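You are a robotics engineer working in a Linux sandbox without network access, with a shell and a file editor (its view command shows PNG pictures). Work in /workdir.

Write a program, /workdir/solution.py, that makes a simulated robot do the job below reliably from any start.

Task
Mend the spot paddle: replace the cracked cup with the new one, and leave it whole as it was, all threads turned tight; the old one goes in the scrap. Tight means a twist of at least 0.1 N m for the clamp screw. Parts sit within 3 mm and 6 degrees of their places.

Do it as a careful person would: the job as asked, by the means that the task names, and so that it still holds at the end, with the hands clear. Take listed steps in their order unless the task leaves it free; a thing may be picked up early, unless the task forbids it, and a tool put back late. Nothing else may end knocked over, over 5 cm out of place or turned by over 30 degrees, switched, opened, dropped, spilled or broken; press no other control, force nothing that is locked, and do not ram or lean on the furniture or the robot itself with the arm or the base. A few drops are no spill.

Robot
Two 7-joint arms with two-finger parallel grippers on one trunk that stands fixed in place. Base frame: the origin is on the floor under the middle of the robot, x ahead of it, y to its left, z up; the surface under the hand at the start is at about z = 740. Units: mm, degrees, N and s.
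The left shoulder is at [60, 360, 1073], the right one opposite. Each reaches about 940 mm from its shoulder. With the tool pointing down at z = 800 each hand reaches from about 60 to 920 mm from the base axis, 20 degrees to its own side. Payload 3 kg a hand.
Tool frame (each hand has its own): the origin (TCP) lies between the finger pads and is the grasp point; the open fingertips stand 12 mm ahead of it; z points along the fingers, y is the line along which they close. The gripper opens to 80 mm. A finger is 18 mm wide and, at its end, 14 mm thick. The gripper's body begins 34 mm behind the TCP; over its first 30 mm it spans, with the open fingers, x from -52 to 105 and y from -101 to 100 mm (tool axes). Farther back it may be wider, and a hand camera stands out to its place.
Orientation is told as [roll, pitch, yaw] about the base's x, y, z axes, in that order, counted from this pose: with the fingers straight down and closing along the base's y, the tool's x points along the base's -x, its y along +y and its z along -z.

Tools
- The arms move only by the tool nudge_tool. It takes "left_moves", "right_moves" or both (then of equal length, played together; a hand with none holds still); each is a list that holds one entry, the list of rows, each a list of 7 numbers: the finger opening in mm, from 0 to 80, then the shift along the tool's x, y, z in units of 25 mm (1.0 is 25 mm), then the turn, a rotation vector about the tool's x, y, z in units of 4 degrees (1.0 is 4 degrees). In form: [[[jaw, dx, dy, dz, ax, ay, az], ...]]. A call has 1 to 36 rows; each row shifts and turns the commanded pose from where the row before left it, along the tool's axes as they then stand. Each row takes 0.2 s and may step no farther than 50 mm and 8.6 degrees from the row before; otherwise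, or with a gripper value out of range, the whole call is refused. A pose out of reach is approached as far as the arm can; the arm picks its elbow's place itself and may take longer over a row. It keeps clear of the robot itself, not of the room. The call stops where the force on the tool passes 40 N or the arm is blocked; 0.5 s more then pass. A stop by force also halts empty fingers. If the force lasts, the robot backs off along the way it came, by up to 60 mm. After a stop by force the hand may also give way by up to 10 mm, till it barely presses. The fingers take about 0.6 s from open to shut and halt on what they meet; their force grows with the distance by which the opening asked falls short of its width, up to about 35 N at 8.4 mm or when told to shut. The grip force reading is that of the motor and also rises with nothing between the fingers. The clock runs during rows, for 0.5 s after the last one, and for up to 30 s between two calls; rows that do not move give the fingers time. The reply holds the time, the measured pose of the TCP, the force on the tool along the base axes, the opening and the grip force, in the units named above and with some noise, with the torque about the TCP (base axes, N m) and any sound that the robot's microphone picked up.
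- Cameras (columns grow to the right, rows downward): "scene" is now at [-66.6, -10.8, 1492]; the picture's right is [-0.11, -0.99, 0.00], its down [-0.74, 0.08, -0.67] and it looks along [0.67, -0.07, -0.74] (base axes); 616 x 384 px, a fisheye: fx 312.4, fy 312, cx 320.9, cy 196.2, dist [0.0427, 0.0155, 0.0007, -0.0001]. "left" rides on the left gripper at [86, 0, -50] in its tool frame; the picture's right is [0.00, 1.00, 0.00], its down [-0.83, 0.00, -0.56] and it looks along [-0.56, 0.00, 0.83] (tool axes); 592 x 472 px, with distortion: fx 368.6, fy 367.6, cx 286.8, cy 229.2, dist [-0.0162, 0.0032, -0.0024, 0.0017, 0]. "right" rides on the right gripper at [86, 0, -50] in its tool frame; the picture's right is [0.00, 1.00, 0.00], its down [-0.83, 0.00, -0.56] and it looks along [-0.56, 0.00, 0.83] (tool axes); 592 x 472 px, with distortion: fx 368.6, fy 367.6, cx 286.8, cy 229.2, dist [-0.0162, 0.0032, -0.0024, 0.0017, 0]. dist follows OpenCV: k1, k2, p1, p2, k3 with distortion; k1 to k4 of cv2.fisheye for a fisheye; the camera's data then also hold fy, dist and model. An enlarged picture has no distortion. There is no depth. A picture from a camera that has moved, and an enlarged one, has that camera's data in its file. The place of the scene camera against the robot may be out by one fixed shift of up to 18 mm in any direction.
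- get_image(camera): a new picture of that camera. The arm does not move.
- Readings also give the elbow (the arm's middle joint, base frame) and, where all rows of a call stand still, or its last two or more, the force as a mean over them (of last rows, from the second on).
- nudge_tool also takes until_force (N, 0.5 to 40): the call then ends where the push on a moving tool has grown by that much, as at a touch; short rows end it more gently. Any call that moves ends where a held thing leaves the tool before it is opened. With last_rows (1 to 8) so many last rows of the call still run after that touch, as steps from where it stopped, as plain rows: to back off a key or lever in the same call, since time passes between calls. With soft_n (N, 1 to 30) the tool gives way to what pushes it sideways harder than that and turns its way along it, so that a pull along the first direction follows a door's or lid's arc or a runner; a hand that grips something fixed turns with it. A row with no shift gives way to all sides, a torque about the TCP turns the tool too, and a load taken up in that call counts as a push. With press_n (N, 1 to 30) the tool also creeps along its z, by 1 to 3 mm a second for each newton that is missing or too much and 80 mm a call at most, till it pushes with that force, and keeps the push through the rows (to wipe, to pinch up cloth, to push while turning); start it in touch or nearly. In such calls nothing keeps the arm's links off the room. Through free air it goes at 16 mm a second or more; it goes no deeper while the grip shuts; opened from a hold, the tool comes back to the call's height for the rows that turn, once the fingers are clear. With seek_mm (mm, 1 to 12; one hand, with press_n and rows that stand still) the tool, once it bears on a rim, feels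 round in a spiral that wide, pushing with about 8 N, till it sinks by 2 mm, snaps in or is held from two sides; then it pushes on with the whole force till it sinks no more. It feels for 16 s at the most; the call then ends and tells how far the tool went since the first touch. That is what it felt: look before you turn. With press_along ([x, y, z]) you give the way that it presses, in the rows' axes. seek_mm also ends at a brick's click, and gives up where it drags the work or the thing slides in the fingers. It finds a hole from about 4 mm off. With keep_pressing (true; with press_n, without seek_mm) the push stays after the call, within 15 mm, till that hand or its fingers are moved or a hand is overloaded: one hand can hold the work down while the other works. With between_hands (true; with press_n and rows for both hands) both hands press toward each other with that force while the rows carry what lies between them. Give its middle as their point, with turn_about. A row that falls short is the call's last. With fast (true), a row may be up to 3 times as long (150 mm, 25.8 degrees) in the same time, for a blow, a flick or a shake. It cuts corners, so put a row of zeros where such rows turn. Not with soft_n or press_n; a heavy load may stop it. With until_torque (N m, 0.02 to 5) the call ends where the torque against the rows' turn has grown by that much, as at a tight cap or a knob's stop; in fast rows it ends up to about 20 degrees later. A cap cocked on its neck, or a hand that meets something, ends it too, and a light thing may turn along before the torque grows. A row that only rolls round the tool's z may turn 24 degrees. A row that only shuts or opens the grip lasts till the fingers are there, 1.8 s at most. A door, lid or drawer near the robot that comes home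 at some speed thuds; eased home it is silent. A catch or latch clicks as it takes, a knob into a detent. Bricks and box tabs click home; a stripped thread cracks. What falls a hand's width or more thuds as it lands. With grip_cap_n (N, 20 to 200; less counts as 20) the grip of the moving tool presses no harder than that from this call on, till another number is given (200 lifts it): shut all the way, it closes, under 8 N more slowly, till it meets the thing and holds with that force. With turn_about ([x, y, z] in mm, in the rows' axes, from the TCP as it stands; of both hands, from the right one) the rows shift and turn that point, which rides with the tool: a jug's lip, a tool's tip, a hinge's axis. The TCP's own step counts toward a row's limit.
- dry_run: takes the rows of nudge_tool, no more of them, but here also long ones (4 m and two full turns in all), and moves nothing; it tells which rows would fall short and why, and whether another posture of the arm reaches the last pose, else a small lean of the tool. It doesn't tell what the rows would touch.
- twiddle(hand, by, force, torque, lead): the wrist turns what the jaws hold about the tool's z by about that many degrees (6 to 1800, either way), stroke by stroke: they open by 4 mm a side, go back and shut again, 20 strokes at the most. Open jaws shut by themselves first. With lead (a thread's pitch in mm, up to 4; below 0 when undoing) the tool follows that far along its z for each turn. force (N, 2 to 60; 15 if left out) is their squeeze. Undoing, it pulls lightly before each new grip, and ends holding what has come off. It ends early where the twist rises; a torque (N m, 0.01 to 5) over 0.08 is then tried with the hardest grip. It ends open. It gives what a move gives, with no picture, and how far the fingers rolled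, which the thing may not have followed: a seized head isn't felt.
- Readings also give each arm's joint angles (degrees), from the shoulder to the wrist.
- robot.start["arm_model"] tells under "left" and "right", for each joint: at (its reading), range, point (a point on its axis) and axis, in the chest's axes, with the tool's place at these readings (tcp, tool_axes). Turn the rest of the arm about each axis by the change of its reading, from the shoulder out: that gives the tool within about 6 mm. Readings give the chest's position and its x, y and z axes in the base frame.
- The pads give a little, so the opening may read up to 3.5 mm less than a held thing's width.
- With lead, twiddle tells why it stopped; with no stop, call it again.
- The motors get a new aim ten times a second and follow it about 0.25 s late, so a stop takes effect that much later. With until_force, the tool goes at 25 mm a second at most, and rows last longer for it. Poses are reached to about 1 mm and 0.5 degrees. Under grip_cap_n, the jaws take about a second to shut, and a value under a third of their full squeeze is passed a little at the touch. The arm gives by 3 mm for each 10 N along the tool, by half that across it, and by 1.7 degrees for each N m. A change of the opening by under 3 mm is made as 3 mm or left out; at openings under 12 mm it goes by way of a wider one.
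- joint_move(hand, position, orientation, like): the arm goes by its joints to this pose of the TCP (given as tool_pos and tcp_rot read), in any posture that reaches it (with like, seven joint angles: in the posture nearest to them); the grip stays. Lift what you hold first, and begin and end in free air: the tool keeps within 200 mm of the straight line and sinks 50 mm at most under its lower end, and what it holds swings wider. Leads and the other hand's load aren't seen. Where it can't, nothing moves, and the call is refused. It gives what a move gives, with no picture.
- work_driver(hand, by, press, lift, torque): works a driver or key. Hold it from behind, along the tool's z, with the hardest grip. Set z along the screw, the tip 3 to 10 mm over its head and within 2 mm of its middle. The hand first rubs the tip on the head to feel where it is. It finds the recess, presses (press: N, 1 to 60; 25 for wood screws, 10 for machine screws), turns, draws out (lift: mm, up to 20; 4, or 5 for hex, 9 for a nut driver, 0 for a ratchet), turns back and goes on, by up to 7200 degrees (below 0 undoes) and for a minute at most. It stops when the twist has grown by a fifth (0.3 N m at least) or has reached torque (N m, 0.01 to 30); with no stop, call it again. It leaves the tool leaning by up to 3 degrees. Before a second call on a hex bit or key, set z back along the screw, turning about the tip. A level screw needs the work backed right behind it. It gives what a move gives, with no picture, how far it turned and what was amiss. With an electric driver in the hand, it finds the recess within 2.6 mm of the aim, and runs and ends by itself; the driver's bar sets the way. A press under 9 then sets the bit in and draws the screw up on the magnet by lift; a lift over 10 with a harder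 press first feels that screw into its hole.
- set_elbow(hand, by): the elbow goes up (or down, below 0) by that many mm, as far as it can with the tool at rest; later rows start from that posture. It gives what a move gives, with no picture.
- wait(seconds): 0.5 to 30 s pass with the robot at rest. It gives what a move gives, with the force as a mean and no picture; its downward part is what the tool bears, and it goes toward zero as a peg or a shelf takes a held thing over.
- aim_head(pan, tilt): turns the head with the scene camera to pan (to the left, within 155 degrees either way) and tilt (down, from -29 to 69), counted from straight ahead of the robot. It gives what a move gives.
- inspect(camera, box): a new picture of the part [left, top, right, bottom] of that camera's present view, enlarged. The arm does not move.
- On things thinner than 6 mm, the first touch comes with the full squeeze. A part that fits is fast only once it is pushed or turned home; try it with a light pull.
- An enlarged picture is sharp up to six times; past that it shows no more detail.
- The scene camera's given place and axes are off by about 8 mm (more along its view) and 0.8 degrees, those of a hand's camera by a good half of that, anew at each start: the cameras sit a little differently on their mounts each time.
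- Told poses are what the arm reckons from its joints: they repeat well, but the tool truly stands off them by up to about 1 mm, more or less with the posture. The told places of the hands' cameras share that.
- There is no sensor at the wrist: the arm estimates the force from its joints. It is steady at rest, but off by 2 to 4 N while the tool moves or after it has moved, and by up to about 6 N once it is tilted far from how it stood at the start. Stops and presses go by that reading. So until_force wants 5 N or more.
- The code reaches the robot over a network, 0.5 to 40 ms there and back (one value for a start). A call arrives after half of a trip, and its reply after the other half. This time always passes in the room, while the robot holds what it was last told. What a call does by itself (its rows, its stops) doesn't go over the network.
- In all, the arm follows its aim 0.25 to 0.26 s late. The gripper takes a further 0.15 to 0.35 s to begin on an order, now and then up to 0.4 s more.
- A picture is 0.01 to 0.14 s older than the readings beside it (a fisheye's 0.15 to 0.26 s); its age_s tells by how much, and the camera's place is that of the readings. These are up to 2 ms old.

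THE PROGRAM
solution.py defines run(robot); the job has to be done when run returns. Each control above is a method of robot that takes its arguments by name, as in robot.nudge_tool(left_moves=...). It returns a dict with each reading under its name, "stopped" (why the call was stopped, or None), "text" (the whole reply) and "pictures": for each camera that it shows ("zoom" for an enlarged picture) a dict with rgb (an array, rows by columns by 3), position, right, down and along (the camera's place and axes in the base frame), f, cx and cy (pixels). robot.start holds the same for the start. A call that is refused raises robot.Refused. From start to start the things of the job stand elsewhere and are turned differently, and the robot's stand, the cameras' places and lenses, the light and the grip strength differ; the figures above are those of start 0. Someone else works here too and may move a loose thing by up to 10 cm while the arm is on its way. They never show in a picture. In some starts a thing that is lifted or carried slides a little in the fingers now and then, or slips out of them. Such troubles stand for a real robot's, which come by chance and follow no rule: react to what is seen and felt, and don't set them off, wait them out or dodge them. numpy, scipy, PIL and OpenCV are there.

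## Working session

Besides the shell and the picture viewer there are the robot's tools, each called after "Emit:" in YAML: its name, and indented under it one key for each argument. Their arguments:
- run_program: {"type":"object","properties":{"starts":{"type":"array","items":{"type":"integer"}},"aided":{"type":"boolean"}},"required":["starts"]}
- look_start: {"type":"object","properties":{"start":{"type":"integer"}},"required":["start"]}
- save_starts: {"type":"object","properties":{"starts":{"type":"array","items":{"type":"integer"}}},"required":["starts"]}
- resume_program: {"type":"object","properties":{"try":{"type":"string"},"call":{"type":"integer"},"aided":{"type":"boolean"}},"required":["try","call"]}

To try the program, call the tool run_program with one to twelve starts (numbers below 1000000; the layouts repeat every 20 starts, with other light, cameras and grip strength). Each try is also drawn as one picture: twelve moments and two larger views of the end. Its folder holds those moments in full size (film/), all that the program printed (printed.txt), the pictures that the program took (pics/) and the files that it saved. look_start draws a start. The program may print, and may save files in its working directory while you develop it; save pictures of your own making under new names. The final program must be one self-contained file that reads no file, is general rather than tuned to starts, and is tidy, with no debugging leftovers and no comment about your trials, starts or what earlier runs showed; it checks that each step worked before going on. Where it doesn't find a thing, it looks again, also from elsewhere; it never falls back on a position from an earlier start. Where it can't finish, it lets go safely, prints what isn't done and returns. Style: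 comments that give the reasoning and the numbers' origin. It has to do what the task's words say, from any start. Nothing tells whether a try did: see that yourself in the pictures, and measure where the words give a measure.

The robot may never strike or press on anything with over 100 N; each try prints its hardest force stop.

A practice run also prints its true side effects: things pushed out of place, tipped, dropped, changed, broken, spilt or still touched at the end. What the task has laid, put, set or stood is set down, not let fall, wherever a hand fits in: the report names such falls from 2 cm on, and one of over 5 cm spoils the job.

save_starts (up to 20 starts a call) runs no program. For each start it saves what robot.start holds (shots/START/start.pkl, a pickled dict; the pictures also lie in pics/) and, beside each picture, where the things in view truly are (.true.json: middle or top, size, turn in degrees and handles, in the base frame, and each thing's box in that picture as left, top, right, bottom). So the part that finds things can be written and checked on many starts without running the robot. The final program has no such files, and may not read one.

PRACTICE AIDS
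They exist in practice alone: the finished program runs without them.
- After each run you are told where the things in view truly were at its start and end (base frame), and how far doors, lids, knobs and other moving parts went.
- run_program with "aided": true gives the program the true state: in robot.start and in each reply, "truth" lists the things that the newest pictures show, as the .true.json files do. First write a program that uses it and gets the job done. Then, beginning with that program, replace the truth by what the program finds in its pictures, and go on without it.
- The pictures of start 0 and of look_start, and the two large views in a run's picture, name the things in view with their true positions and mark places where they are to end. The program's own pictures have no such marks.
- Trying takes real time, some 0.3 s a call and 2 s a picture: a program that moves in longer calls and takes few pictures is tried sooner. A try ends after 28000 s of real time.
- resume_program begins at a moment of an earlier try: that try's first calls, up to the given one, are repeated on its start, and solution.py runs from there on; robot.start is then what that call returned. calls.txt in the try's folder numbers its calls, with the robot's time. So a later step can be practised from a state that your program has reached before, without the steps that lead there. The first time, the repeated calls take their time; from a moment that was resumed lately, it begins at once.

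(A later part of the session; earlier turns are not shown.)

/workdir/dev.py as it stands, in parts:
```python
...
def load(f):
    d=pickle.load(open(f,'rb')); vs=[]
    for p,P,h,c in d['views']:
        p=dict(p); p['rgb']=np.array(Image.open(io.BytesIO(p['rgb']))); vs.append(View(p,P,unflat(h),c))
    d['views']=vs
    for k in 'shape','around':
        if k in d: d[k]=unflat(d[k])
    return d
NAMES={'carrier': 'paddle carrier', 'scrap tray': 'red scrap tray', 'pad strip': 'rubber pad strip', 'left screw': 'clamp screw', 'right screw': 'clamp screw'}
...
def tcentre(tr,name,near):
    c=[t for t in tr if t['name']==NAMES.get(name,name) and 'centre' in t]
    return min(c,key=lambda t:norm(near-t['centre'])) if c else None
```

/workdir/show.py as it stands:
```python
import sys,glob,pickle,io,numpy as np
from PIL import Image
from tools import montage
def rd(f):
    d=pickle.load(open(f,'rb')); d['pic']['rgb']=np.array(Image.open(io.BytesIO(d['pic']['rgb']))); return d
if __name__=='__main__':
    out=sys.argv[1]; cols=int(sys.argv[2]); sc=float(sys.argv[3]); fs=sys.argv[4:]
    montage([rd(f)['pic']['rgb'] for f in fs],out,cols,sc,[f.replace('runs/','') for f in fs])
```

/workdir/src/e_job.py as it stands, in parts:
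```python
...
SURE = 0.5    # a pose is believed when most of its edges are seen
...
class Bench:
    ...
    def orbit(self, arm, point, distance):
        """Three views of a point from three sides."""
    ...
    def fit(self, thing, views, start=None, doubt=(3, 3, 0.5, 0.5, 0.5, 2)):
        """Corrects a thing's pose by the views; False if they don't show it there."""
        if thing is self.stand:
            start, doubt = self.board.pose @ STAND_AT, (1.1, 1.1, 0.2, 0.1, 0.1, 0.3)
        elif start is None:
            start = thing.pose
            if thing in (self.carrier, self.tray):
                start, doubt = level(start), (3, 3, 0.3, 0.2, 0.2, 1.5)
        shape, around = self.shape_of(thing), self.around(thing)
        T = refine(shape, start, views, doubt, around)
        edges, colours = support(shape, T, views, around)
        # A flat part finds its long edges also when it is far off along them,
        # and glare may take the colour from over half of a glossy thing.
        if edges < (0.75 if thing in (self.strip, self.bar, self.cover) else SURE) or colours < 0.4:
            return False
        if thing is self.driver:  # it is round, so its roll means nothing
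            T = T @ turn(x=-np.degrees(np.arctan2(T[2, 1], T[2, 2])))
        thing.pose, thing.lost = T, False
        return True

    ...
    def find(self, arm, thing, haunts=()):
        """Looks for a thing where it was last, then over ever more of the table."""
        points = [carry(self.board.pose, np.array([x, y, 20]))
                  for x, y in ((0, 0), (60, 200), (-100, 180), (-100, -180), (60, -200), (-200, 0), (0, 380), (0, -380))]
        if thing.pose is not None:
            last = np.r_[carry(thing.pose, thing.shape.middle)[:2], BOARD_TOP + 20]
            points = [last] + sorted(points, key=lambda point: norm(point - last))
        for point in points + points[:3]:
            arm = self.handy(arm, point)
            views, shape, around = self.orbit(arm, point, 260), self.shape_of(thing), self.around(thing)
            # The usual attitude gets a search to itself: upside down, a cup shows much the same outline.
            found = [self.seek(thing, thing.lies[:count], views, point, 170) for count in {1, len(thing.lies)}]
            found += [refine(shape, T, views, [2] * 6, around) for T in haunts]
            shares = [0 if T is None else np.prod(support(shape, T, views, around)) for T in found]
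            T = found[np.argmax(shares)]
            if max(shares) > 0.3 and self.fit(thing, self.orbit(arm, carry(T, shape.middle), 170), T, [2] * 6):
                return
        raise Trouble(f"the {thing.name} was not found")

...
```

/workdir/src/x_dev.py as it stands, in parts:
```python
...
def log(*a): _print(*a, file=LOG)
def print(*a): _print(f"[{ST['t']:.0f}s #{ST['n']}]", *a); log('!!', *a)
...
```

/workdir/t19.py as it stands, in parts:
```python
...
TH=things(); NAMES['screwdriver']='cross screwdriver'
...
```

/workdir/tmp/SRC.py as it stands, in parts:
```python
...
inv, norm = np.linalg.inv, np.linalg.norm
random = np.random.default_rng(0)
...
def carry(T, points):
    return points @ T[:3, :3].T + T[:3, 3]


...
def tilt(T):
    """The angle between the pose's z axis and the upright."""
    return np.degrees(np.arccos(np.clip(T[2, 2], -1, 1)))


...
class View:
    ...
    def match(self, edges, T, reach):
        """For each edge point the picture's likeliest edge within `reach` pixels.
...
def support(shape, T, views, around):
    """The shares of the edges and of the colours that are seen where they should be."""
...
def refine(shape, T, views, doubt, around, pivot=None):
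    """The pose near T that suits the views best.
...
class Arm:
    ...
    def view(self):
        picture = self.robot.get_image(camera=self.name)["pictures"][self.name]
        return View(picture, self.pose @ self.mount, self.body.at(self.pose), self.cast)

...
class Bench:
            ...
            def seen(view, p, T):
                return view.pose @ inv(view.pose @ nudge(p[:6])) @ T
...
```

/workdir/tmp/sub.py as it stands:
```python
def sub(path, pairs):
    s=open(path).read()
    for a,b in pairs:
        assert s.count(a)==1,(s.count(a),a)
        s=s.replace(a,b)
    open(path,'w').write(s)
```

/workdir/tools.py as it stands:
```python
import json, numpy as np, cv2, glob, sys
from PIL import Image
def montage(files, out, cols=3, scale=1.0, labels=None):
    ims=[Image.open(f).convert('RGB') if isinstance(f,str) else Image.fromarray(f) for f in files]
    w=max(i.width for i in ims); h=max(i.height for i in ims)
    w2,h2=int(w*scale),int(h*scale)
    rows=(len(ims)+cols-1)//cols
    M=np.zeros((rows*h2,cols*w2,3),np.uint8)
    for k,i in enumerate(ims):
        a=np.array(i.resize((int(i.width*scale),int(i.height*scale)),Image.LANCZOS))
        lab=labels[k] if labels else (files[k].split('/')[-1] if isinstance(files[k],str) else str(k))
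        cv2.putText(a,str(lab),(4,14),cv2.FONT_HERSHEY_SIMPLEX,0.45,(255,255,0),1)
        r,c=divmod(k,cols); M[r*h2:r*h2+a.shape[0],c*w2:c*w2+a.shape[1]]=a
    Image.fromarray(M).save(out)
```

```bash
cd /workdir && export OMP_NUM_THREADS=1 && cat > t27.py <<'E'
from dev import *
from multiprocessing import Pool
from t19 import TH
NAMES['screwdriver']='cross screwdriver'
def one(f):
    try: d=load(f)
    except Exception: return None
    if len(d['views'])<3 or d['start'] is None or 'around' not in d: return None
    sh=TH[d['name']].shape if d['name'] in TH else d['shape']; T=d['start']; t=tcentre(d['truth'],d['name'],carry(T,sh.middle))
    if t is None: return None
    V,A=d['views'],d['around']; out=[]
    W=T
    for _ in range(2): W=refine(sh,W,V,[2,2,2,8,8,8],A)
    for s in T,W:
        R=refine(sh,s,V,[2]*6,A); out.append((norm(carry(R,sh.middle)-t['centre']),tilt(R),*support(sh,R,V,A)))
    return f,d['name'],t['tilt'],np.array(out)
if __name__=='__main__':
    fs=sorted(glob.glob('runs/03[3-9]_*/d*fit*.pkl')+glob.glob('runs/04[0-9]_*/d*fit*.pkl'))
    with Pool(2) as p: res=[r for r in p.map(one,fs,4) if r]
    print(len(res),'mean support',np.mean([r[3][:,2] for r in res],0))
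    for f,n,tl,o in res:
        if abs(o[0,2]-o[1,2])>.06 or abs(o[0,0]-o[1,0])>2 or (o[1,0]>7 and o[1,2]>.6): print(f[5:],tl,np.round(o,2).tolist())
E
time python t27.py
```

```text
138 mean support [0.74 0.76]
033_start161/d038_fitpadstrip.pkl 0 [[178.65, 0.39, 0.72, 0.12], [178.38, 1.52, 0.76, 0.12]]
033_start178/d053_fitclampbar.pkl 41 [[72.28, 0.25, 0.84, 0.12], [72.32, 0.23, 0.85, 0.12]]
033_start178/d056_fitclampbar.pkl 41 [[72.57, 0.5, 0.79, 0.23], [72.59, 0.62, 0.81, 0.12]]
034_start182/d007_fitscrewcover.pkl 8 [[0.26, 11.64, 0.79, 1.0], [0.32, 7.82, 0.94, 1.0]]
034_start183/d022_fitclampbar.pkl 55 [[53.3, 1.69, 0.4, 0.97], [56.08, 4.42, 0.42, 1.0]]
034_start183/d026_fitclampbar.pkl 55 [[301.35, 104.68, 0.51, 0.96], [301.49, 102.94, 0.57, 0.99]]
034_start183/d028_fitclampbar.pkl 55 [[42.62, 80.37, 0.39, 0.94], [42.39, 84.55, 0.47, 0.96]]
034_start183/d030_fitclampbar.pkl 55 [[126.26, 92.08, 0.43, 0.92], [127.5, 99.05, 0.55, 0.9]]
034_start183/d032_fitclampbar.pkl 55 [[61.2, 2.58, 0.53, 0.29], [60.66, 0.44, 0.78, 0.09]]
034_start184/d008_fitscrewcover.pkl 33 [[0.6, 33.89, 0.78, 1.0], [0.73, 33.32, 0.92, 1.0]]
034_start184/d025_fitclampbar.pkl 50 [[63.96, 0.53, 0.81, 0.12], [63.96, 0.55, 0.81, 0.12]]
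034_start185/d022_fitclampbar.pkl 9 [[95.61, 66.37, 0.31, 0.98], [92.73, 84.32, 0.51, 1.0]]
034_start185/d024_fitclampbar.pkl 9 [[165.09, 0.62, 0.94, 0.12], [165.1, 0.53, 0.94, 0.12]]
034_start186/d023_fitpadstrip.pkl 5 [[128.0, 1.9, 0.67, 0.12], [128.25, 5.04, 0.66, 0.07]]
034_start186/d049_fitclampbar.pkl 6 [[105.78, 0.68, 0.96, 0.12], [105.77, 0.6, 0.95, 0.12]]
034_start187/d051_fitclampbar.pkl 6 [[68.07, 104.64, 0.4, 0.9], [66.72, 85.59, 0.58, 1.0]]
034_start187/d053_fitclampbar.pkl 6 [[138.53, 88.61, 0.56, 0.94], [136.44, 90.15, 0.55, 0.96]]
034_start188/d020_fitclampbar.pkl 58 [[41.27, 81.27, 0.48, 0.94], [38.41, 70.93, 0.45, 0.99]]
034_start188/d022_fitclampbar.pkl 58 [[35.61, 16.32, 0.45, 1.0], [42.53, 11.21, 0.46, 0.82]]
034_start188/d024_fitclampbar.pkl 54 [[52.65, 91.68, 0.45, 0.96], [52.21, 89.24, 0.51, 0.96]]
034_start188/d028_fitclampbar.pkl 54 [[291.61, 45.67, 0.26, 0.75], [294.4, 56.14, 0.33, 0.88]]
034_start188/d030_fitclampbar.pkl 54 [[125.57, 87.09, 0.53, 0.88], [129.03, 99.18, 0.63, 0.94]]
034_start188/d032_fitclampbar.pkl 54 [[59.99, 0.25, 0.8, 0.12], [60.12, 0.57, 0.81, 0.12]]
034_start189/d022_fitclampbar.pkl 34 [[36.67, 86.27, 0.4, 0.98], [38.25, 90.1, 0.47, 0.99]]
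034_start189/d024_fitclampbar.pkl 34 [[267.58, 80.99, 0.51, 1.0], [268.0, 81.8, 0.58, 1.0]]
034_start189/d026_fitclampbar.pkl 34 [[40.76, 94.7, 0.45, 0.97], [37.41, 90.32, 0.46, 0.97]]
034_start189/d030_fitclampbar.pkl 34 [[84.98, 0.91, 0.88, 0.12], [85.01, 0.17, 0.88, 0.12]]
034_start191/d007_fitscrewcover.pkl 90 [[1.09, 89.17, 0.73, 0.71], [6.62, 83.84, 0.73, 0.97]]
034_start191/d009_fitscrewcover.pkl 90 [[1.28, 88.62, 0.75, 0.97], [2.27, 98.07, 0.81, 0.97]]
038_start200/d014_fitscrewdriver.pkl 9 [[6.36, 7.85, 0.51, 0.63], [5.75, 7.22, 0.65, 0.64]]
041_start168/d003_fitscrewdriver.pkl 22 [[5.55, 5.35, 0.7, 0.85], [2.87, 3.36, 0.75, 0.89]]
044_start240/d009_fitscrewcover.pkl 0 [[1.08, 7.58, 0.87, 1.0], [1.14, 10.2, 0.8, 1.0]]
044_start242/d094_fitscrewcover.pkl 43 [[1.46, 41.83, 0.85, 0.97], [0.58, 42.89, 0.93, 0.97]]
044_start247/d091_fitscrewcover.pkl 0 [[0.67, 9.65, 0.79, 1.0], [0.7, 0.5, 0.88, 1.0]]
044_start248/d009_fitscrewcover.pkl 0 [[0.58, 7.59, 0.84, 1.0], [0.87, 1.15, 0.91, 1.0]]
044_start250/d022_fitclampbar.pkl 0 [[187.2, 1.39, 0.87, 0.24], [187.15, 0.22, 0.84, 0.16]]
044_start251/d087_fitscrewcover.pkl 0 [[1.0, 7.99, 0.78, 0.93], [0.86, 0.87, 0.87, 0.93]]
real	2m21.486s
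user	4m31.683s
sys	0m4.841s
```

```bash
cd /workdir && python - <<'E'
import sys; sys.path.insert(0,'tmp')
from sub import sub
sub('src/e_job.py',[
('''        # A flat part finds its long edges also when it is far off along them,
        # and glare may take the colour from over half of a glossy thing.
        if edges < (0.75 if thing in (self.strip, self.bar, self.cover) else SURE) or colours < 0.4:
''','''        # A flat part finds its long edges also when it is far off along them, most easily
        # in a single view.  Glare may take the colour from over half of a glossy thing.
        needed = SURE if thing not in (self.strip, self.bar, self.cover) else 0.75 if len(views) == 1 else 0.7
        if edges < needed or colours < 0.4:
'''),
('''            if max(shares) > 0.3 and self.fit(thing, self.orbit(arm, carry(T, shape.middle), 170), T, [2] * 6):
                return
''','''            if max(shares) > 0.3:
                views = self.orbit(arm, carry(T, shape.middle), 170)
                for _ in range(3):  # only from near does it show how a slim thing is rolled about its length
                    T = refine(shape, T, views, [2, 2, 2, 8, 8, 8], around)
                if self.fit(thing, views, T, [2] * 6):
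                    return
'''),
])
E
sed -n 366,370p runs/051_start410/calls.txt
cat > solution.py <<'E'
import numpy as np, re
def run(robot):
    rng=np.random.default_rng(1)
    def go(target,stride,jaw,r,rest=0):
        d=np.array(target)-r['right_tool_pos']; n=max(1,int(np.linalg.norm(d)/stride+.999)); v=d*[-1,1,-1]/n/25
        return robot.nudge_tool(right_moves=[[[jaw,*map(float,v),0,0,0]]*n+[[jaw,0,0,0,0,0,0]]*rest])
    r=robot.start
    for jaw in 18,24,14:
        out=[]
        r=go([365,-230,800],8,jaw,r,3)
        for k in range(24):
            x,y=365+rng.normal()*.4,-230+rng.normal()*.5
            r=go([x,y,787.7],8,jaw,r,1); p=r['right_tool_pos']
            r=robot.nudge_tool(right_moves=[[[jaw,0,0,5/17/25,0,0,0]]*17])
            s=r['stopped']; q=r['right_tool_pos']
            out.append(f"{p[1]+230:+.1f}:{q[2]:.1f}"+(' STOP'+'/'.join(re.findall(r'row (\d+)|at (\d+) N',s)[0][:1]+re.findall(r'at (\d+) N',s)[:1] if False else re.findall(r'\d+',s)[:2]) if s else ''))
            r=robot.nudge_tool(right_moves=[[[jaw,0,0,-(5 if not s else 2.5)/25,0,0,0],[jaw,0,0,0,0,0,0]]])
        print(jaw,out)
    go([365,-230,830],8,18,r)
E
```

```text
366 782.4 s nudge_tool
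367 782.4 s get_image
368 784.0 s nudge_tool
369 786.5 s nudge_tool
370 787.2 s nudge_tool
```

Emit:
resume_program:
  try: "051_start410"
  call: 368

```text
start 410: the program ran to its end; ended at 1170 s after 220 calls; force stops 51, the hardest at 76 N; side effects: none; picture: runs/052_start410/film.png
truly, at the start (base frame, mm): new cup middle [563.0, 223.0, 765.0], turned 171.0 degrees; clamp bar middle [405.0, -50.0, 801.0], turned -90.0 degrees; screw cover middle [405.0, -50.0, 813.0], turned -90.0 degrees; cracked cup middle [364.0, -50.0, 783.0], turned -90.0 degrees; scrap top [525.0, -190.0, 752.0], turned -90.0 degrees; spot paddle leaflet middle [756.0, -105.0, 873.0], turned -82.0 degrees; red scrap tray middle [525.0, -190.0, 760.0], turned -90.0 degrees; cross screwdriver middle [385.0, -308.0, 763.0], turned 0.0 degrees; spot paddle board middle [435.0, -50.0, 756.0], turned -90.0 degrees; paddle carrier middle [377.0, -50.0, 780.0], turned -90.0 degrees; grey sorting bin middle [900.0, -445.0, 767.0], turned -90.0 degrees
truly, at the end (base frame, mm): new cup middle [365.0, -51.0, 783.0], turned -91.0 degrees; rubber pad strip middle [405.0, -51.0, 794.0], turned -91.0 degrees; clamp bar middle [405.0, -51.0, 801.0], turned -89.0 degrees; clamp screw middle [366.0, -230.0, 763.0], turned 134.0 degrees; screw cover middle [315.0, 139.0, 762.0], turned -90.0 degrees; cracked cup middle [524.0, -190.0, 769.0], turned 0.0 degrees; cross screwdriver middle [385.0, -308.0, 763.0], turned 1.0 degrees; red scrap tray middle [525.0, -190.0, 760.0], turned -90.0 degrees; paddle carrier middle [377.0, -51.0, 780.0], turned -90.0 degrees; spot paddle board middle [435.0, -50.0, 756.0], turned -90.0 degrees; sponge middle [590.0,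 720.0, 820.0]; disinfectant spray middle [580.0, 867.0, 917.0], turned 0.0 degrees; spot paddle leaflet middle [756.0, -105.0, 873.0], turned -82.0 degrees
truly, parts that move: disinfectant spray trigger turns from 0 (shut) to 22 (open) degrees: -0 at the start, -0 to -0 on the way, -0 at the end
18 ['+0.5:785.3', '-0.8:785.6 STOP11/40', '+0.1:785.5 STOP13/40', '+0.2:785.8 STOP13/40', '+0.2:785.3', '+0.2:785.7 STOP14/40', '+0.5:785.3', '+0.4:785.6 STOP11/40', '-0.2:785.5', '+0.4:785.0 STOP15/43', '-0.1:785.2 STOP13/40', '+0.8:785.4', '-0.6:785.4 STOP14/56', '-0.6:785.0 STOP13/40', '-0.3:785.6', '-0.2:785.4 STOP12/40', '+0.7:785.4 STOP14/56', '-0.1:785.8 STOP11/40', '-0.3:785.2 STOP12/40', '+0.0:785.5 STOP14/40', '-0.1:785.5 STOP11/40', '-0.1:785.8 STOP13/40', '-0.5:785.3 STOP12/40', '+0.2:785.6 STOP14/40']
24 ['+0.1:785.3 STOP12/40', '+0.1:785.9 STOP13/40', '-0.3:786.7 STOP12/43', '+0.0:785.5 STOP16/50', '+0.2:785.4', '+0.0:785.0 STOP13/40', '+0.2:785.3', '-0.7:785.6 STOP16/66', '-0.4:785.4 STOP14/40', '+0.7:785.4 STOP16/76', '+0.3:785.1 STOP13/40', '+0.2:785.1 STOP14/70', '+0.8:785.2', '+0.2:785.2 STOP16/65', '-0.7:785.3', '-0.6:785.1 STOP17/49', '-0.4:785.3', '-0.7:785.3 STOP17/46', '-0.3:785.2', '+0.1:785.2', '+0.5:785.1 STOP17/62', '+0.5:785.2', '-0.1:785.2', '-1.0:785.3']
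14 ['+0.3:785.6 STOP15/51', '+0.4:785.3 STOP15/40', '+0.6:785.7', '-0.2:786.1 STOP14/52', '+0.2:785.5 STOP13/40', '-0.4:785.6', '-0.6:785.4', '+0.4:784.0 STOP17/50', '+0.2:785.5', '+0.0:785.6 STOP12/40', '+0.1:785.5 STOP11/40', '+0.1:785.4', '-0.1:785.5', '+0.3:785.5', '-0.8:785.3', '+0.4:785.4 STOP12/40', '+0.1:785.5 STOP9/40', '+0.1:785.4', '-0.1:785.4 STOP17/47', '-0.2:785.8 STOP13/40', '-1.0:785.1 STOP16/45', '-0.8:785.7', '+0.8:785.5 STOP15/50', '-0.2:784.5 STOP16/66']
```

```bash
cd /workdir && cat > solution.py <<'E'
import numpy as np, re
def run(robot):
    rng=np.random.default_rng(1)
    def go(target,stride,jaw,r,rest=0):
        d=np.array(target)-r['right_tool_pos']; n=max(1,int(np.linalg.norm(d)/stride+.999)); v=d*[-1,1,-1]/n/25
        return robot.nudge_tool(right_moves=[[[jaw,*map(float,v),0,0,0]]*n+[[jaw,0,0,0,0,0,0]]*rest])
    r=robot.start
    r=go([365,-230,800],8,0,r,5); out=[]
    for k in range(60):
        x,y=365+rng.normal()*.5,-230+rng.normal()*.5
        r=go([x,y,791.7],8,0,r,1); p=r['right_tool_pos']
        r=robot.nudge_tool(right_moves=[[[0,0,0,5/17/25,0,0,0]]*17])
        s=r['stopped']; q=r['right_tool_pos']
        out.append(f"{q[2]:.1f}/{r['right_wrist_force'][2]:.0f}"+(' STOP'+'/'.join(re.findall(r'\d+',s)[:2]) if s else ''))
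        r=robot.nudge_tool(right_moves=[[[0,0,0,-(5 if not s else 2.5)/25,0,0,0],[0,0,0,0,0,0,0]]])
    print(out)
    go([365,-230,830],8,18,r)
E
grep -h "^PROUD" runs/04*/log.txt runs/05*/log.txt | awk '{print $2}' | sort -n | uniq -c | tr '\n' ';'
```

```text
      1 -0.8;      1 -0.6;      1 -0.5;      1 -0.4;      1 -0.2;      5 -0.1;      1 -0.0;      3 0.0;      2 0.1;      2 0.3;      3 0.4;      1 0.6;      5 0.7;      3 0.8;      1 0.9;      1 1.0;
```

Emit:
resume_program:
  try: "051_start410"
  call: 368

```text
start 410: the program ran to its end; ended at 1107 s after 182 calls; force stops 61, the hardest at 84 N; side effects: none; picture: runs/053_start410/film.png
truly, at the start (base frame, mm): new cup middle [563.0, 223.0, 765.0], turned 171.0 degrees; clamp bar middle [405.0, -50.0, 801.0], turned -90.0 degrees; screw cover middle [405.0, -50.0, 813.0], turned -90.0 degrees; cracked cup middle [364.0, -50.0, 783.0], turned -90.0 degrees; scrap top [525.0, -190.0, 752.0], turned -90.0 degrees; spot paddle leaflet middle [756.0, -105.0, 873.0], turned -82.0 degrees; red scrap tray middle [525.0, -190.0, 760.0], turned -90.0 degrees; cross screwdriver middle [385.0, -308.0, 763.0], turned 0.0 degrees; spot paddle board middle [435.0, -50.0, 756.0], turned -90.0 degrees; paddle carrier middle [377.0, -50.0, 780.0], turned -90.0 degrees; grey sorting bin middle [900.0, -445.0, 767.0], turned -90.0 degrees
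truly, at the end (base frame, mm): new cup middle [365.0, -51.0, 783.0], turned -91.0 degrees; rubber pad strip middle [405.0, -51.0, 794.0], turned -91.0 degrees; clamp bar middle [405.0, -51.0, 801.0], turned -89.0 degrees; clamp screw middle [365.0, -231.0, 763.0], turned 137.0 degrees; screw cover middle [314.0, 139.0, 762.0], turned -90.0 degrees; cracked cup middle [525.0, -190.0, 769.0], turned 0.0 degrees; cross screwdriver middle [385.0, -308.0, 763.0], turned 0.0 degrees; red scrap tray middle [525.0, -190.0, 760.0], turned -90.0 degrees; paddle carrier middle [377.0, -51.0, 780.0], turned -90.0 degrees; spot paddle board middle [435.0, -50.0, 756.0], turned -90.0 degrees; disinfectant spray trigger middle [580.0, 830.0, 979.0], turned to -0.0 degrees (shut 0.0, open 22.0); sponge middle [590.0, 720.0, 820.0]; disinfectant spray middle [580.0, 867.0, 917.0], turned 0.0 degrees; spot paddle leaflet middle [756.0, -105.0, 873.0], turned -82.0 degrees
truly, parts that move: disinfectant spray trigger turns from 0 (shut) to 22 (open) degrees: -0 at the start, -0 to -0 on the way, -0 at the end
['789.2/1 STOP15/40', '789.0/3 STOP15/40', '789.4/9', '789.4/10', '789.2/1 STOP17/58', '789.1/1 STOP15/40', '789.3/1 STOP17/63', '789.5/1 STOP12/40', '789.3/1 STOP17/76', '789.5/0 STOP11/40', '789.1/9', '789.4/0 STOP15/60', '789.4/1 STOP12/40', '789.2/2 STOP16/51', '788.8/1 STOP17/45', '789.5/1 STOP15/44', '789.0/1 STOP17/54', '789.4/2 STOP17/52', '789.2/1 STOP12/40', '789.5/1 STOP10/40', '789.1/4 STOP17/40', '789.6/-1 STOP14/44', '789.5/0 STOP17/56', '789.2/0 STOP16/60', '789.4/2 STOP13/40', '789.1/1 STOP16/40', '789.6/1 STOP15/56', '789.4/-0 STOP15/68', '789.3/1 STOP16/45', '789.8/0 STOP17/68', '789.3/0 STOP16/42', '789.1/1 STOP14/40', '789.3/1 STOP15/52', '789.2/1 STOP16/53',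 '789.3/5 STOP17/49', '789.4/1 STOP14/43', '789.3/12', '788.7/0 STOP16/45', '789.5/0 STOP11/40', '789.3/2 STOP15/40', '789.1/1 STOP17/78', '788.9/2 STOP17/40', '789.2/2 STOP16/40', '789.4/2 STOP16/42', '789.5/0 STOP14/40', '789.2/19', '789.3/2 STOP15/40', '789.1/4 STOP17/70', '789.2/1 STOP14/40', '789.5/1 STOP15/42', '789.1/8', '789.1/9', '789.5/0 STOP13/40', '789.6/1 STOP16/40', '789.7/0 STOP10/40', '788.9/2 STOP13/40', '789.7/2 STOP17/42', '788.3/1 STOP17/57', '789.2/2 STOP15/84', '789.4/12']
```

```bash
cd /workdir && cat > solution.py <<'E'
import numpy as np, re
def run(robot):
    rng=np.random.default_rng(1)
    def go(target,stride,jaw,r,rest=0):
        d=np.array(target)-r['right_tool_pos']; n=max(1,int(np.linalg.norm(d)/stride+.999)); v=d*[-1,1,-1]/n/25
        return robot.nudge_tool(right_moves=[[[jaw,*map(float,v),0,0,0]]*n+[[jaw,0,0,0,0,0,0]]*rest])
    r=robot.start; J=18; seen=set()
    r=go([365,-230,800],8,J,r,5)
    down=lambda mm,n:[[J,0,0,mm/n/25,0,0,0]]*n
    for name,rows,opt in [('until6',down(5,17),dict(until_force=6)),('until6+back',down(5,17)+down(-2,1),dict(until_force=6,last_rows=1)),
                          ('until5 slow+back',down(5,30)+down(-2,1),dict(until_force=5,last_rows=1))]:
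        out=[]
        for k in range(20):
            x,y=365+rng.normal()*.5,-230+rng.normal()*.5
            r=go([x,y,787.7],8,J,r,1)
            r=robot.nudge_tool(right_moves=[rows],**opt)
            s=r['stopped']; q=r['right_tool_pos']
            key=re.sub(r'[\d.]+','',s or '')
            if key not in seen: seen.add(key); print(s)
            out.append(f"{q[2]:.1f}/{r['right_wrist_force'][2]:.0f}"+(' S'+'/'.join(re.findall(r'\d+',s)[:2]) if s else ''))
            r=robot.nudge_tool(right_moves=[down(-(4 if not s and 'back' not in name else 2),1)+down(0,1)])
            if r['stopped']: out.append('AFTER '+r['stopped'][:70])
        print(name,out)
    go([365,-230,830],8,18,r)
E
```

```text
(no output)
```

Emit:
resume_program:
  try: "051_start410"
  call: 368

```text
start 410: the program ran to its end; ended at 1096 s after 182 calls; force stops 56, the hardest at 61 N; side effects: none; picture: runs/054_start410/film.png
truly, at the start (base frame, mm): new cup middle [563.0, 223.0, 765.0], turned 171.0 degrees; clamp bar middle [405.0, -50.0, 801.0], turned -90.0 degrees; screw cover middle [405.0, -50.0, 813.0], turned -90.0 degrees; cracked cup middle [364.0, -50.0, 783.0], turned -90.0 degrees; scrap top [525.0, -190.0, 752.0], turned -90.0 degrees; spot paddle leaflet middle [756.0, -105.0, 873.0], turned -82.0 degrees; red scrap tray middle [525.0, -190.0, 760.0], turned -90.0 degrees; cross screwdriver middle [385.0, -308.0, 763.0], turned 0.0 degrees; spot paddle board middle [435.0, -50.0, 756.0], turned -90.0 degrees; paddle carrier middle [377.0, -50.0, 780.0], turned -90.0 degrees; grey sorting bin middle [900.0, -445.0, 767.0], turned -90.0 degrees
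truly, at the end (base frame, mm): new cup middle [364.0, -51.0, 783.0], turned -91.0 degrees; rubber pad strip middle [405.0, -51.0, 794.0], turned -91.0 degrees; clamp bar middle [405.0, -51.0, 801.0], turned -89.0 degrees; clamp screw middle [365.0, -230.0, 763.0], turned 134.0 degrees; screw cover middle [315.0, 139.0, 762.0], turned -90.0 degrees; cracked cup middle [524.0, -190.0, 769.0], turned 0.0 degrees; cross screwdriver middle [385.0, -308.0, 763.0], turned 0.0 degrees; red scrap tray middle [525.0, -190.0, 760.0], turned -90.0 degrees; paddle carrier middle [377.0, -51.0, 780.0], turned -90.0 degrees; spot paddle board middle [435.0, -50.0, 756.0], turned -90.0 degrees; disinfectant spray trigger middle [580.0, 830.0, 979.0], turned to -0.0 degrees (shut 0.0, open 22.0); sponge middle [590.0, 720.0, 820.0]; disinfectant spray middle [580.0, 867.0, 917.0], turned 0.0 degrees; spot paddle leaflet middle [756.0, -105.0, 873.0], turned -82.0 degrees
truly, parts that move: disinfectant spray trigger turns from 0 (shut) to 22 (open) degrees: -0 at the start, -0 to -0 on the way, -0 at the end
stopped in row 14 (right hand): the force on the tool passed its limit at 50 N (the readings are from after the stop); the commanded pose is now the measured one
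stopped in row 15 (right hand): the force on the tool changed by as much as was asked; the commanded pose now lies on the row's line, as far along as the tool got
until6 ['785.9/0 S14/50', '785.3/1 S12/40', '786.4/2 S13/40', '785.7/0 S9/40', '785.5/-0 S15/40', '785.3/0 S15/40', '785.5/-0 S14/54', 'AFTER stopped in row 1 (right hand): the force on the tool passed its limit ', '785.2/1 S13/48', '785.4/1 S15/40', '785.3/0 S15', '785.8/1 S11/47', '785.6/0 S12/40', '785.9/1 S14/40', 'AFTER stopped in row 1 (right hand): the force on the tool passed its limit ', '785.6/1 S13', '785.5/1 S10/40', '785.3/-0 S11/40', '785.4/0 S13/47', '785.4/2 S14/44', '785.3/1 S9/40', '785.4/-0 S12/46']
None
until6+back ['785.6/1 S12/40', '785.3/2 S16/58', '785.5/-0 S11/40', '787.0/2', '785.2/2 S13/40', '785.6/-1 S10/40', '785.5/0 S10/40', '785.4/-0 S12/40', '785.7/1 S10/40', '787.4/1', '785.5/1 S11/40', '786.4/1', '785.4/1 S13/42', '785.2/1 S14/40', 'AFTER stopped in row 1 (right hand): the force on the tool passed its limit ', '785.6/0 S12/42', 'AFTER stopped in row 1 (right hand): the force on the tool passed its limit ', '785.5/0 S10/40', '785.5/1 S15/40', '785.4/0 S10/40', '785.5/0 S11/40', '787.2/-0']
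until5 slow+back ['785.2/0 S18/40', '785.3/1 S18/45', '785.2/1 S18/40', '785.7/0 S15/40', '786.0/-0', '785.5/-0 S14/40', '785.6/0 S15/40', '785.4/0 S17/40', '787.4/1', '785.3/0 S20/40', '784.5/1 S19/61', '785.1/1 S20/40', '785.6/2 S17/43', '785.8/2 S16/46', 'AFTER stopped in row 1 (right hand): the force on the tool passed its limit ', '784.5/0 S7/43', '785.6/2 S16/40', '785.3/4 S21/42', '787.3/-0', '785.2/2 S17/40', '786.3/-0']
```

```bash
cd /workdir && cat > t28.py <<'E'
import glob,re,numpy as np
P=re.compile(r'\s+(\d+) ([\d.]+) r \[([-\d.]+), ([-\d.]+), ([-\d.]+)\] \[.*?\] F\[([-\d.]+), ([-\d.]+), ([-\d.]+)\].* gap ([-\d.]+) j7 \S+ ?(.*)')
rows=[]
for f in sorted(glob.glob('runs/03[3-9]*/log.txt')+glob.glob('runs/0[45]*/log.txt')):
    L=open(f).read().split('\n'); bars=[]
    for i,l in enumerate(L):
        nxt=[P.match(x) for x in L[i+1:i+12]]; nxt=[m for m in nxt if m]
        if l.startswith('> straddle') and len(nxt)>6:
            c=[m for m in nxt[:7] if float(m[8])>4 and 816<float(m[5])<820]
            if c: bars.append(float(c[0][5]))
        if re.match(r'> pick right .* screw \[ *-?0. +-?0. +12.9',l) and len(nxt)>6:
            m=nxt[3]; rows.append((f[5:17],float(m[3]),float(m[4]),float(m[5])-785,float(m[8]),'STOP' in m[10] or 'passed' in m[10],np.mean(bars[-3:])-818 if bars else np.nan,float(nxt[5][5])-float(m[5]),float(nxt[5][9]),float(nxt[1][5])))
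a=np.array([r[1:] for r in rows],float); print(len(a))
ok=(a[:,3]>3)|(a[:,4]>0)
print('felt',ok.sum(),'stand z-785: mean %.2f sd %.2f min %.1f max %.1f'%(a[ok,2].mean(),a[ok,2].std(),a[ok,2].min(),a[ok,2].max()))
d=(a[:,2]-a[:,5])[ok]; d=d[~np.isnan(d)]; print('minus bar: mean %.2f sd %.2f min %.1f max %.1f'%(d.mean(),d.std(),d.min(),d.max()))
print('grip height over contact: mean %.2f sd %.2f min %.1f max %.1f'%(a[ok,6].mean(),a[ok,6].std(),a[ok,6].min(),a[ok,6].max()))
print('after lower (aim 787.9): mean %.2f sd %.2f'%(a[:,8].mean(),a[:,8].std()))
for x in sorted(set(np.round(a[:,0]/50)*50)):
    s=np.round(a[:,0]/50)*50==x; print(x,s.sum(),'stops',a[s,4].sum(),'z %.2f sd %.2f'%(a[s&ok,2].mean(),a[s&ok,2].std()))
print(np.round(a[ok][np.argsort(a[ok,6])][-8:],1)); print(np.round(a[ok][np.argsort(a[ok,2])][[0,1,2,-3,-2,-1]],1))
E
python t28.py
```

```text
58
felt 58 stand z-785: mean 0.27 sd 0.26 min -0.3 max 1.2
minus bar: mean 0.09 sd 0.26 min -0.5 max 1.0
grip height over contact: mean 0.66 sd 0.42 min -0.2 max 1.3
after lower (aim 787.9): mean 787.87 sd 0.38
350.0 20 stops 6.0 z 0.30 sd 0.30
400.0 20 stops 3.0 z 0.22 sd 0.17
450.0 14 stops 0.0 z 0.32 sd 0.28
500.0 4 stops 0.0 z 0.20 sd 0.30
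[[ 4.652e+02 -1.852e+02  3.000e-01  8.500e+00  0.000e+00  2.000e-01
   1.100e+00  9.200e+00  7.878e+02]
 [ 4.147e+02 -1.800e+02 -2.000e-01  5.200e+00  0.000e+00  0.000e+00
   1.100e+00  9.400e+00  7.885e+02]
 [ 3.645e+02 -1.843e+02  1.000e-01  1.300e+00  1.000e+00  0.000e+00
   1.100e+00  9.300e+00  7.886e+02]
 [ 4.642e+02 -2.799e+02  3.000e-01  1.210e+01  0.000e+00  3.000e-01
   1.100e+00  9.000e+00  7.880e+02]
 [ 4.654e+02 -2.344e+02  7.000e-01  8.400e+00  0.000e+00  5.000e-01
   1.200e+00  9.100e+00  7.887e+02]
 [ 3.650e+02 -2.299e+02  3.000e-01 -6.000e-01  1.000e+00  1.000e-01
   1.200e+00  9.200e+00  7.874e+02]
 [ 4.159e+02 -1.292e+02  0.000e+00  1.170e+01  0.000e+00  0.000e+00
   1.300e+00  9.200e+00  7.885e+02]
 [ 4.155e+02 -1.796e+02  1.000e-01  1.110e+01  0.000e+00  3.000e-01
   1.300e+00  9.400e+00  7.879e+02]]
[[ 4.658e+02 -2.301e+02 -3.000e-01  9.000e+00  0.000e+00 -5.000e-01
   0.000e+00  9.500e+00  7.875e+02]
 [ 5.147e+02 -1.297e+02 -3.000e-01  6.000e+00  0.000e+00  0.000e+00
   7.000e-01  9.500e+00  7.876e+02]
 [ 3.636e+02 -2.298e+02 -3.000e-01  3.300e+00  1.000e+00 -0.000e+00
   8.000e-01  9.200e+00  7.873e+02]
 [ 4.654e+02 -2.344e+02  7.000e-01  8.400e+00  0.000e+00  5.000e-01
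   1.200e+00  9.100e+00  7.887e+02]
 [ 3.648e+02 -2.302e+02  7.000e-01  0.000e+00  1.000e+00  1.000e-01
  -2.000e-01  9.600e+00  7.879e+02]
 [ 3.650e+02 -2.288e+02  1.200e+00 -6.000e-01  1.000e+00  2.000e-01
  -2.000e-01  9.000e+00  7.872e+02]]
```

```bash
cd /workdir && cat > solution.py <<'E'
import numpy as np, re
def run(robot):
    rng=np.random.default_rng(1)
    def go(target,stride,jaw,r,rest=0):
        d=np.array(target)-r['right_tool_pos']; n=max(1,int(np.linalg.norm(d)/stride+.999)); v=d*[-1,1,-1]/n/25
        return robot.nudge_tool(right_moves=[[[jaw,*map(float,v),0,0,0]]*n+[[jaw,0,0,0,0,0,0]]*rest])
    r=robot.start
    def down(mm,n,J): return robot.nudge_tool(right_moves=[[[J,0,0,mm/n/25,0,0,0]]*n])
    for h in [1.3]*8+[1.6,1.6,1.9,1.9,2.2,2.2,2.5,2.5,2.8,3.1]:
        r=go([365,-230,800],8,18,r,2)
        r=go([365+rng.normal()*.4,-230+rng.normal()*.4,785+h+2],1.5,18,r); zs=[r['right_tool_pos'][2]]
        for step in [1.1]+[.3]*6:
            r=down(step,1,18); zs.append(r['right_tool_pos'][2])
            if zs[-1]<785+h+.2: break
        r=down(0,1,0); z0,g0,s=r['right_tool_pos'][2],r['right_finger_gap'],r['stopped']
        r=down(-12,2,0); r=robot.nudge_tool(right_moves=[[[0,0,0,v/25,0,0,0] for v in (8,-8,8,-8)]]); g1=r['right_finger_gap']
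        r=down(9,3,0); r=down(0,1,18)
        print(h,zs,'shut at',z0,'gap',g0,g1,s and s[:80])
    go([365,-230,830],8,18,r)
E
```

```text
(no output)
```

Emit:
resume_program:
  try: "051_start410"
  call: 368

```text
start 410: the program ran to its end; ended at 1005 s after 206 calls; force stops 0; side effects: none; picture: runs/055_start410/film.png
truly, at the start (base frame, mm): new cup middle [563.0, 223.0, 765.0], turned 171.0 degrees; clamp bar middle [405.0, -50.0, 801.0], turned -90.0 degrees; screw cover middle [405.0, -50.0, 813.0], turned -90.0 degrees; cracked cup middle [364.0, -50.0, 783.0], turned -90.0 degrees; scrap top [525.0, -190.0, 752.0], turned -90.0 degrees; spot paddle leaflet middle [756.0, -105.0, 873.0], turned -82.0 degrees; red scrap tray middle [525.0, -190.0, 760.0], turned -90.0 degrees; cross screwdriver middle [385.0, -308.0, 763.0], turned 0.0 degrees; spot paddle board middle [435.0, -50.0, 756.0], turned -90.0 degrees; paddle carrier middle [377.0, -50.0, 780.0], turned -90.0 degrees; grey sorting bin middle [900.0, -445.0, 767.0], turned -90.0 degrees
truly, at the end (base frame, mm): new cup middle [364.0, -51.0, 783.0], turned -91.0 degrees; rubber pad strip middle [405.0, -51.0, 794.0], turned -91.0 degrees; clamp bar middle [405.0, -51.0, 801.0], turned -89.0 degrees; clamp screw middle [366.0, -229.0, 763.0], turned 159.0 degrees; screw cover middle [314.0, 139.0, 762.0], turned -90.0 degrees; cracked cup middle [525.0, -190.0, 769.0], turned 0.0 degrees; cross screwdriver middle [385.0, -308.0, 763.0], turned 0.0 degrees; red scrap tray middle [525.0, -190.0, 760.0], turned -90.0 degrees; paddle carrier middle [377.0, -51.0, 780.0], turned -90.0 degrees; spot paddle board middle [435.0, -50.0, 756.0], turned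 -90.0 degrees; disinfectant spray trigger middle [580.0, 830.0, 979.0], turned to -0.0 degrees (shut 0.0, open 22.0); sponge middle [590.0, 720.0, 820.0]; disinfectant spray middle [580.0, 867.0, 917.0], turned 0.0 degrees; spot paddle leaflet middle [756.0, -105.0, 873.0], turned -82.0 degrees
truly, parts that move: disinfectant spray trigger turns from 0 (shut) to 22 (open) degrees: -0 at the start, -0 to -0 on the way, -0 at the end
1.3 [788.0, 787.0, 786.3] shut at 786.3 gap 9.4 9.4 None
1.3 [788.4, 787.5, 786.5, 786.6, 786.6, 785.3] shut at 785.3 gap 9.6 9.6 None
1.3 [788.7, 787.4, 786.5, 786.6, 786.5, 785.6] shut at 785.6 gap 9.6 9.6 None
1.3 [788.5, 787.4, 787.4, 786.3] shut at 786.3 gap 9.4 9.4 None
1.3 [788.4, 787.5, 786.5, 786.5, 786.5, 785.7] shut at 785.7 gap 9.6 9.6 None
1.3 [788.1, 787.2, 787.2, 786.1] shut at 786.1 gap 9.4 9.4 None
1.3 [787.8, 786.7, 786.8, 786.8, 786.0] shut at 786.0 gap 9.6 9.6 None
1.3 [788.1, 786.8, 786.9, 786.9, 785.8] shut at 785.8 gap 9.6 9.1 None
1.6 [789.0, 788.0, 788.1, 787.0, 787.0, 787.0, 786.1] shut at 786.2 gap 9.1 9.1 None
1.6 [788.7, 787.9, 787.9, 786.8] shut at 786.8 gap 9.1 9.1 None
1.9 [789.9, 788.9, 787.8, 787.8, 787.8, 787.3, 787.3, 787.3] shut at 787.3 gap 9.1 9.1 None
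1.9 [788.9, 787.6, 787.6, 786.7] shut at 786.8 gap 9.1 9.1 None
2.2 [790.1, 789.0, 788.2, 788.2, 788.2, 787.0] shut at 787.1 gap 9.1 9.1 None
2.2 [789.0, 788.3, 788.3, 788.3, 787.1] shut at 787.4 gap 9.1 9.1 None
2.5 [790.1, 788.4, 788.5, 788.5, 787.3] shut at 787.4 gap 9.1 9.1 None
2.5 [790.2, 789.2, 788.6, 788.6, 788.6, 787.5] shut at 787.5 gap 9.1 9.1 None
2.8 [790.5, 789.4, 789.3, 788.5, 788.5, 788.5, 788.5, 787.5] shut at 787.6 gap 9.1 9.1 None
3.1 [791.1, 789.2, 789.3, 789.3, 788.3] shut at 788.3 gap 9.1 9.1 None
```

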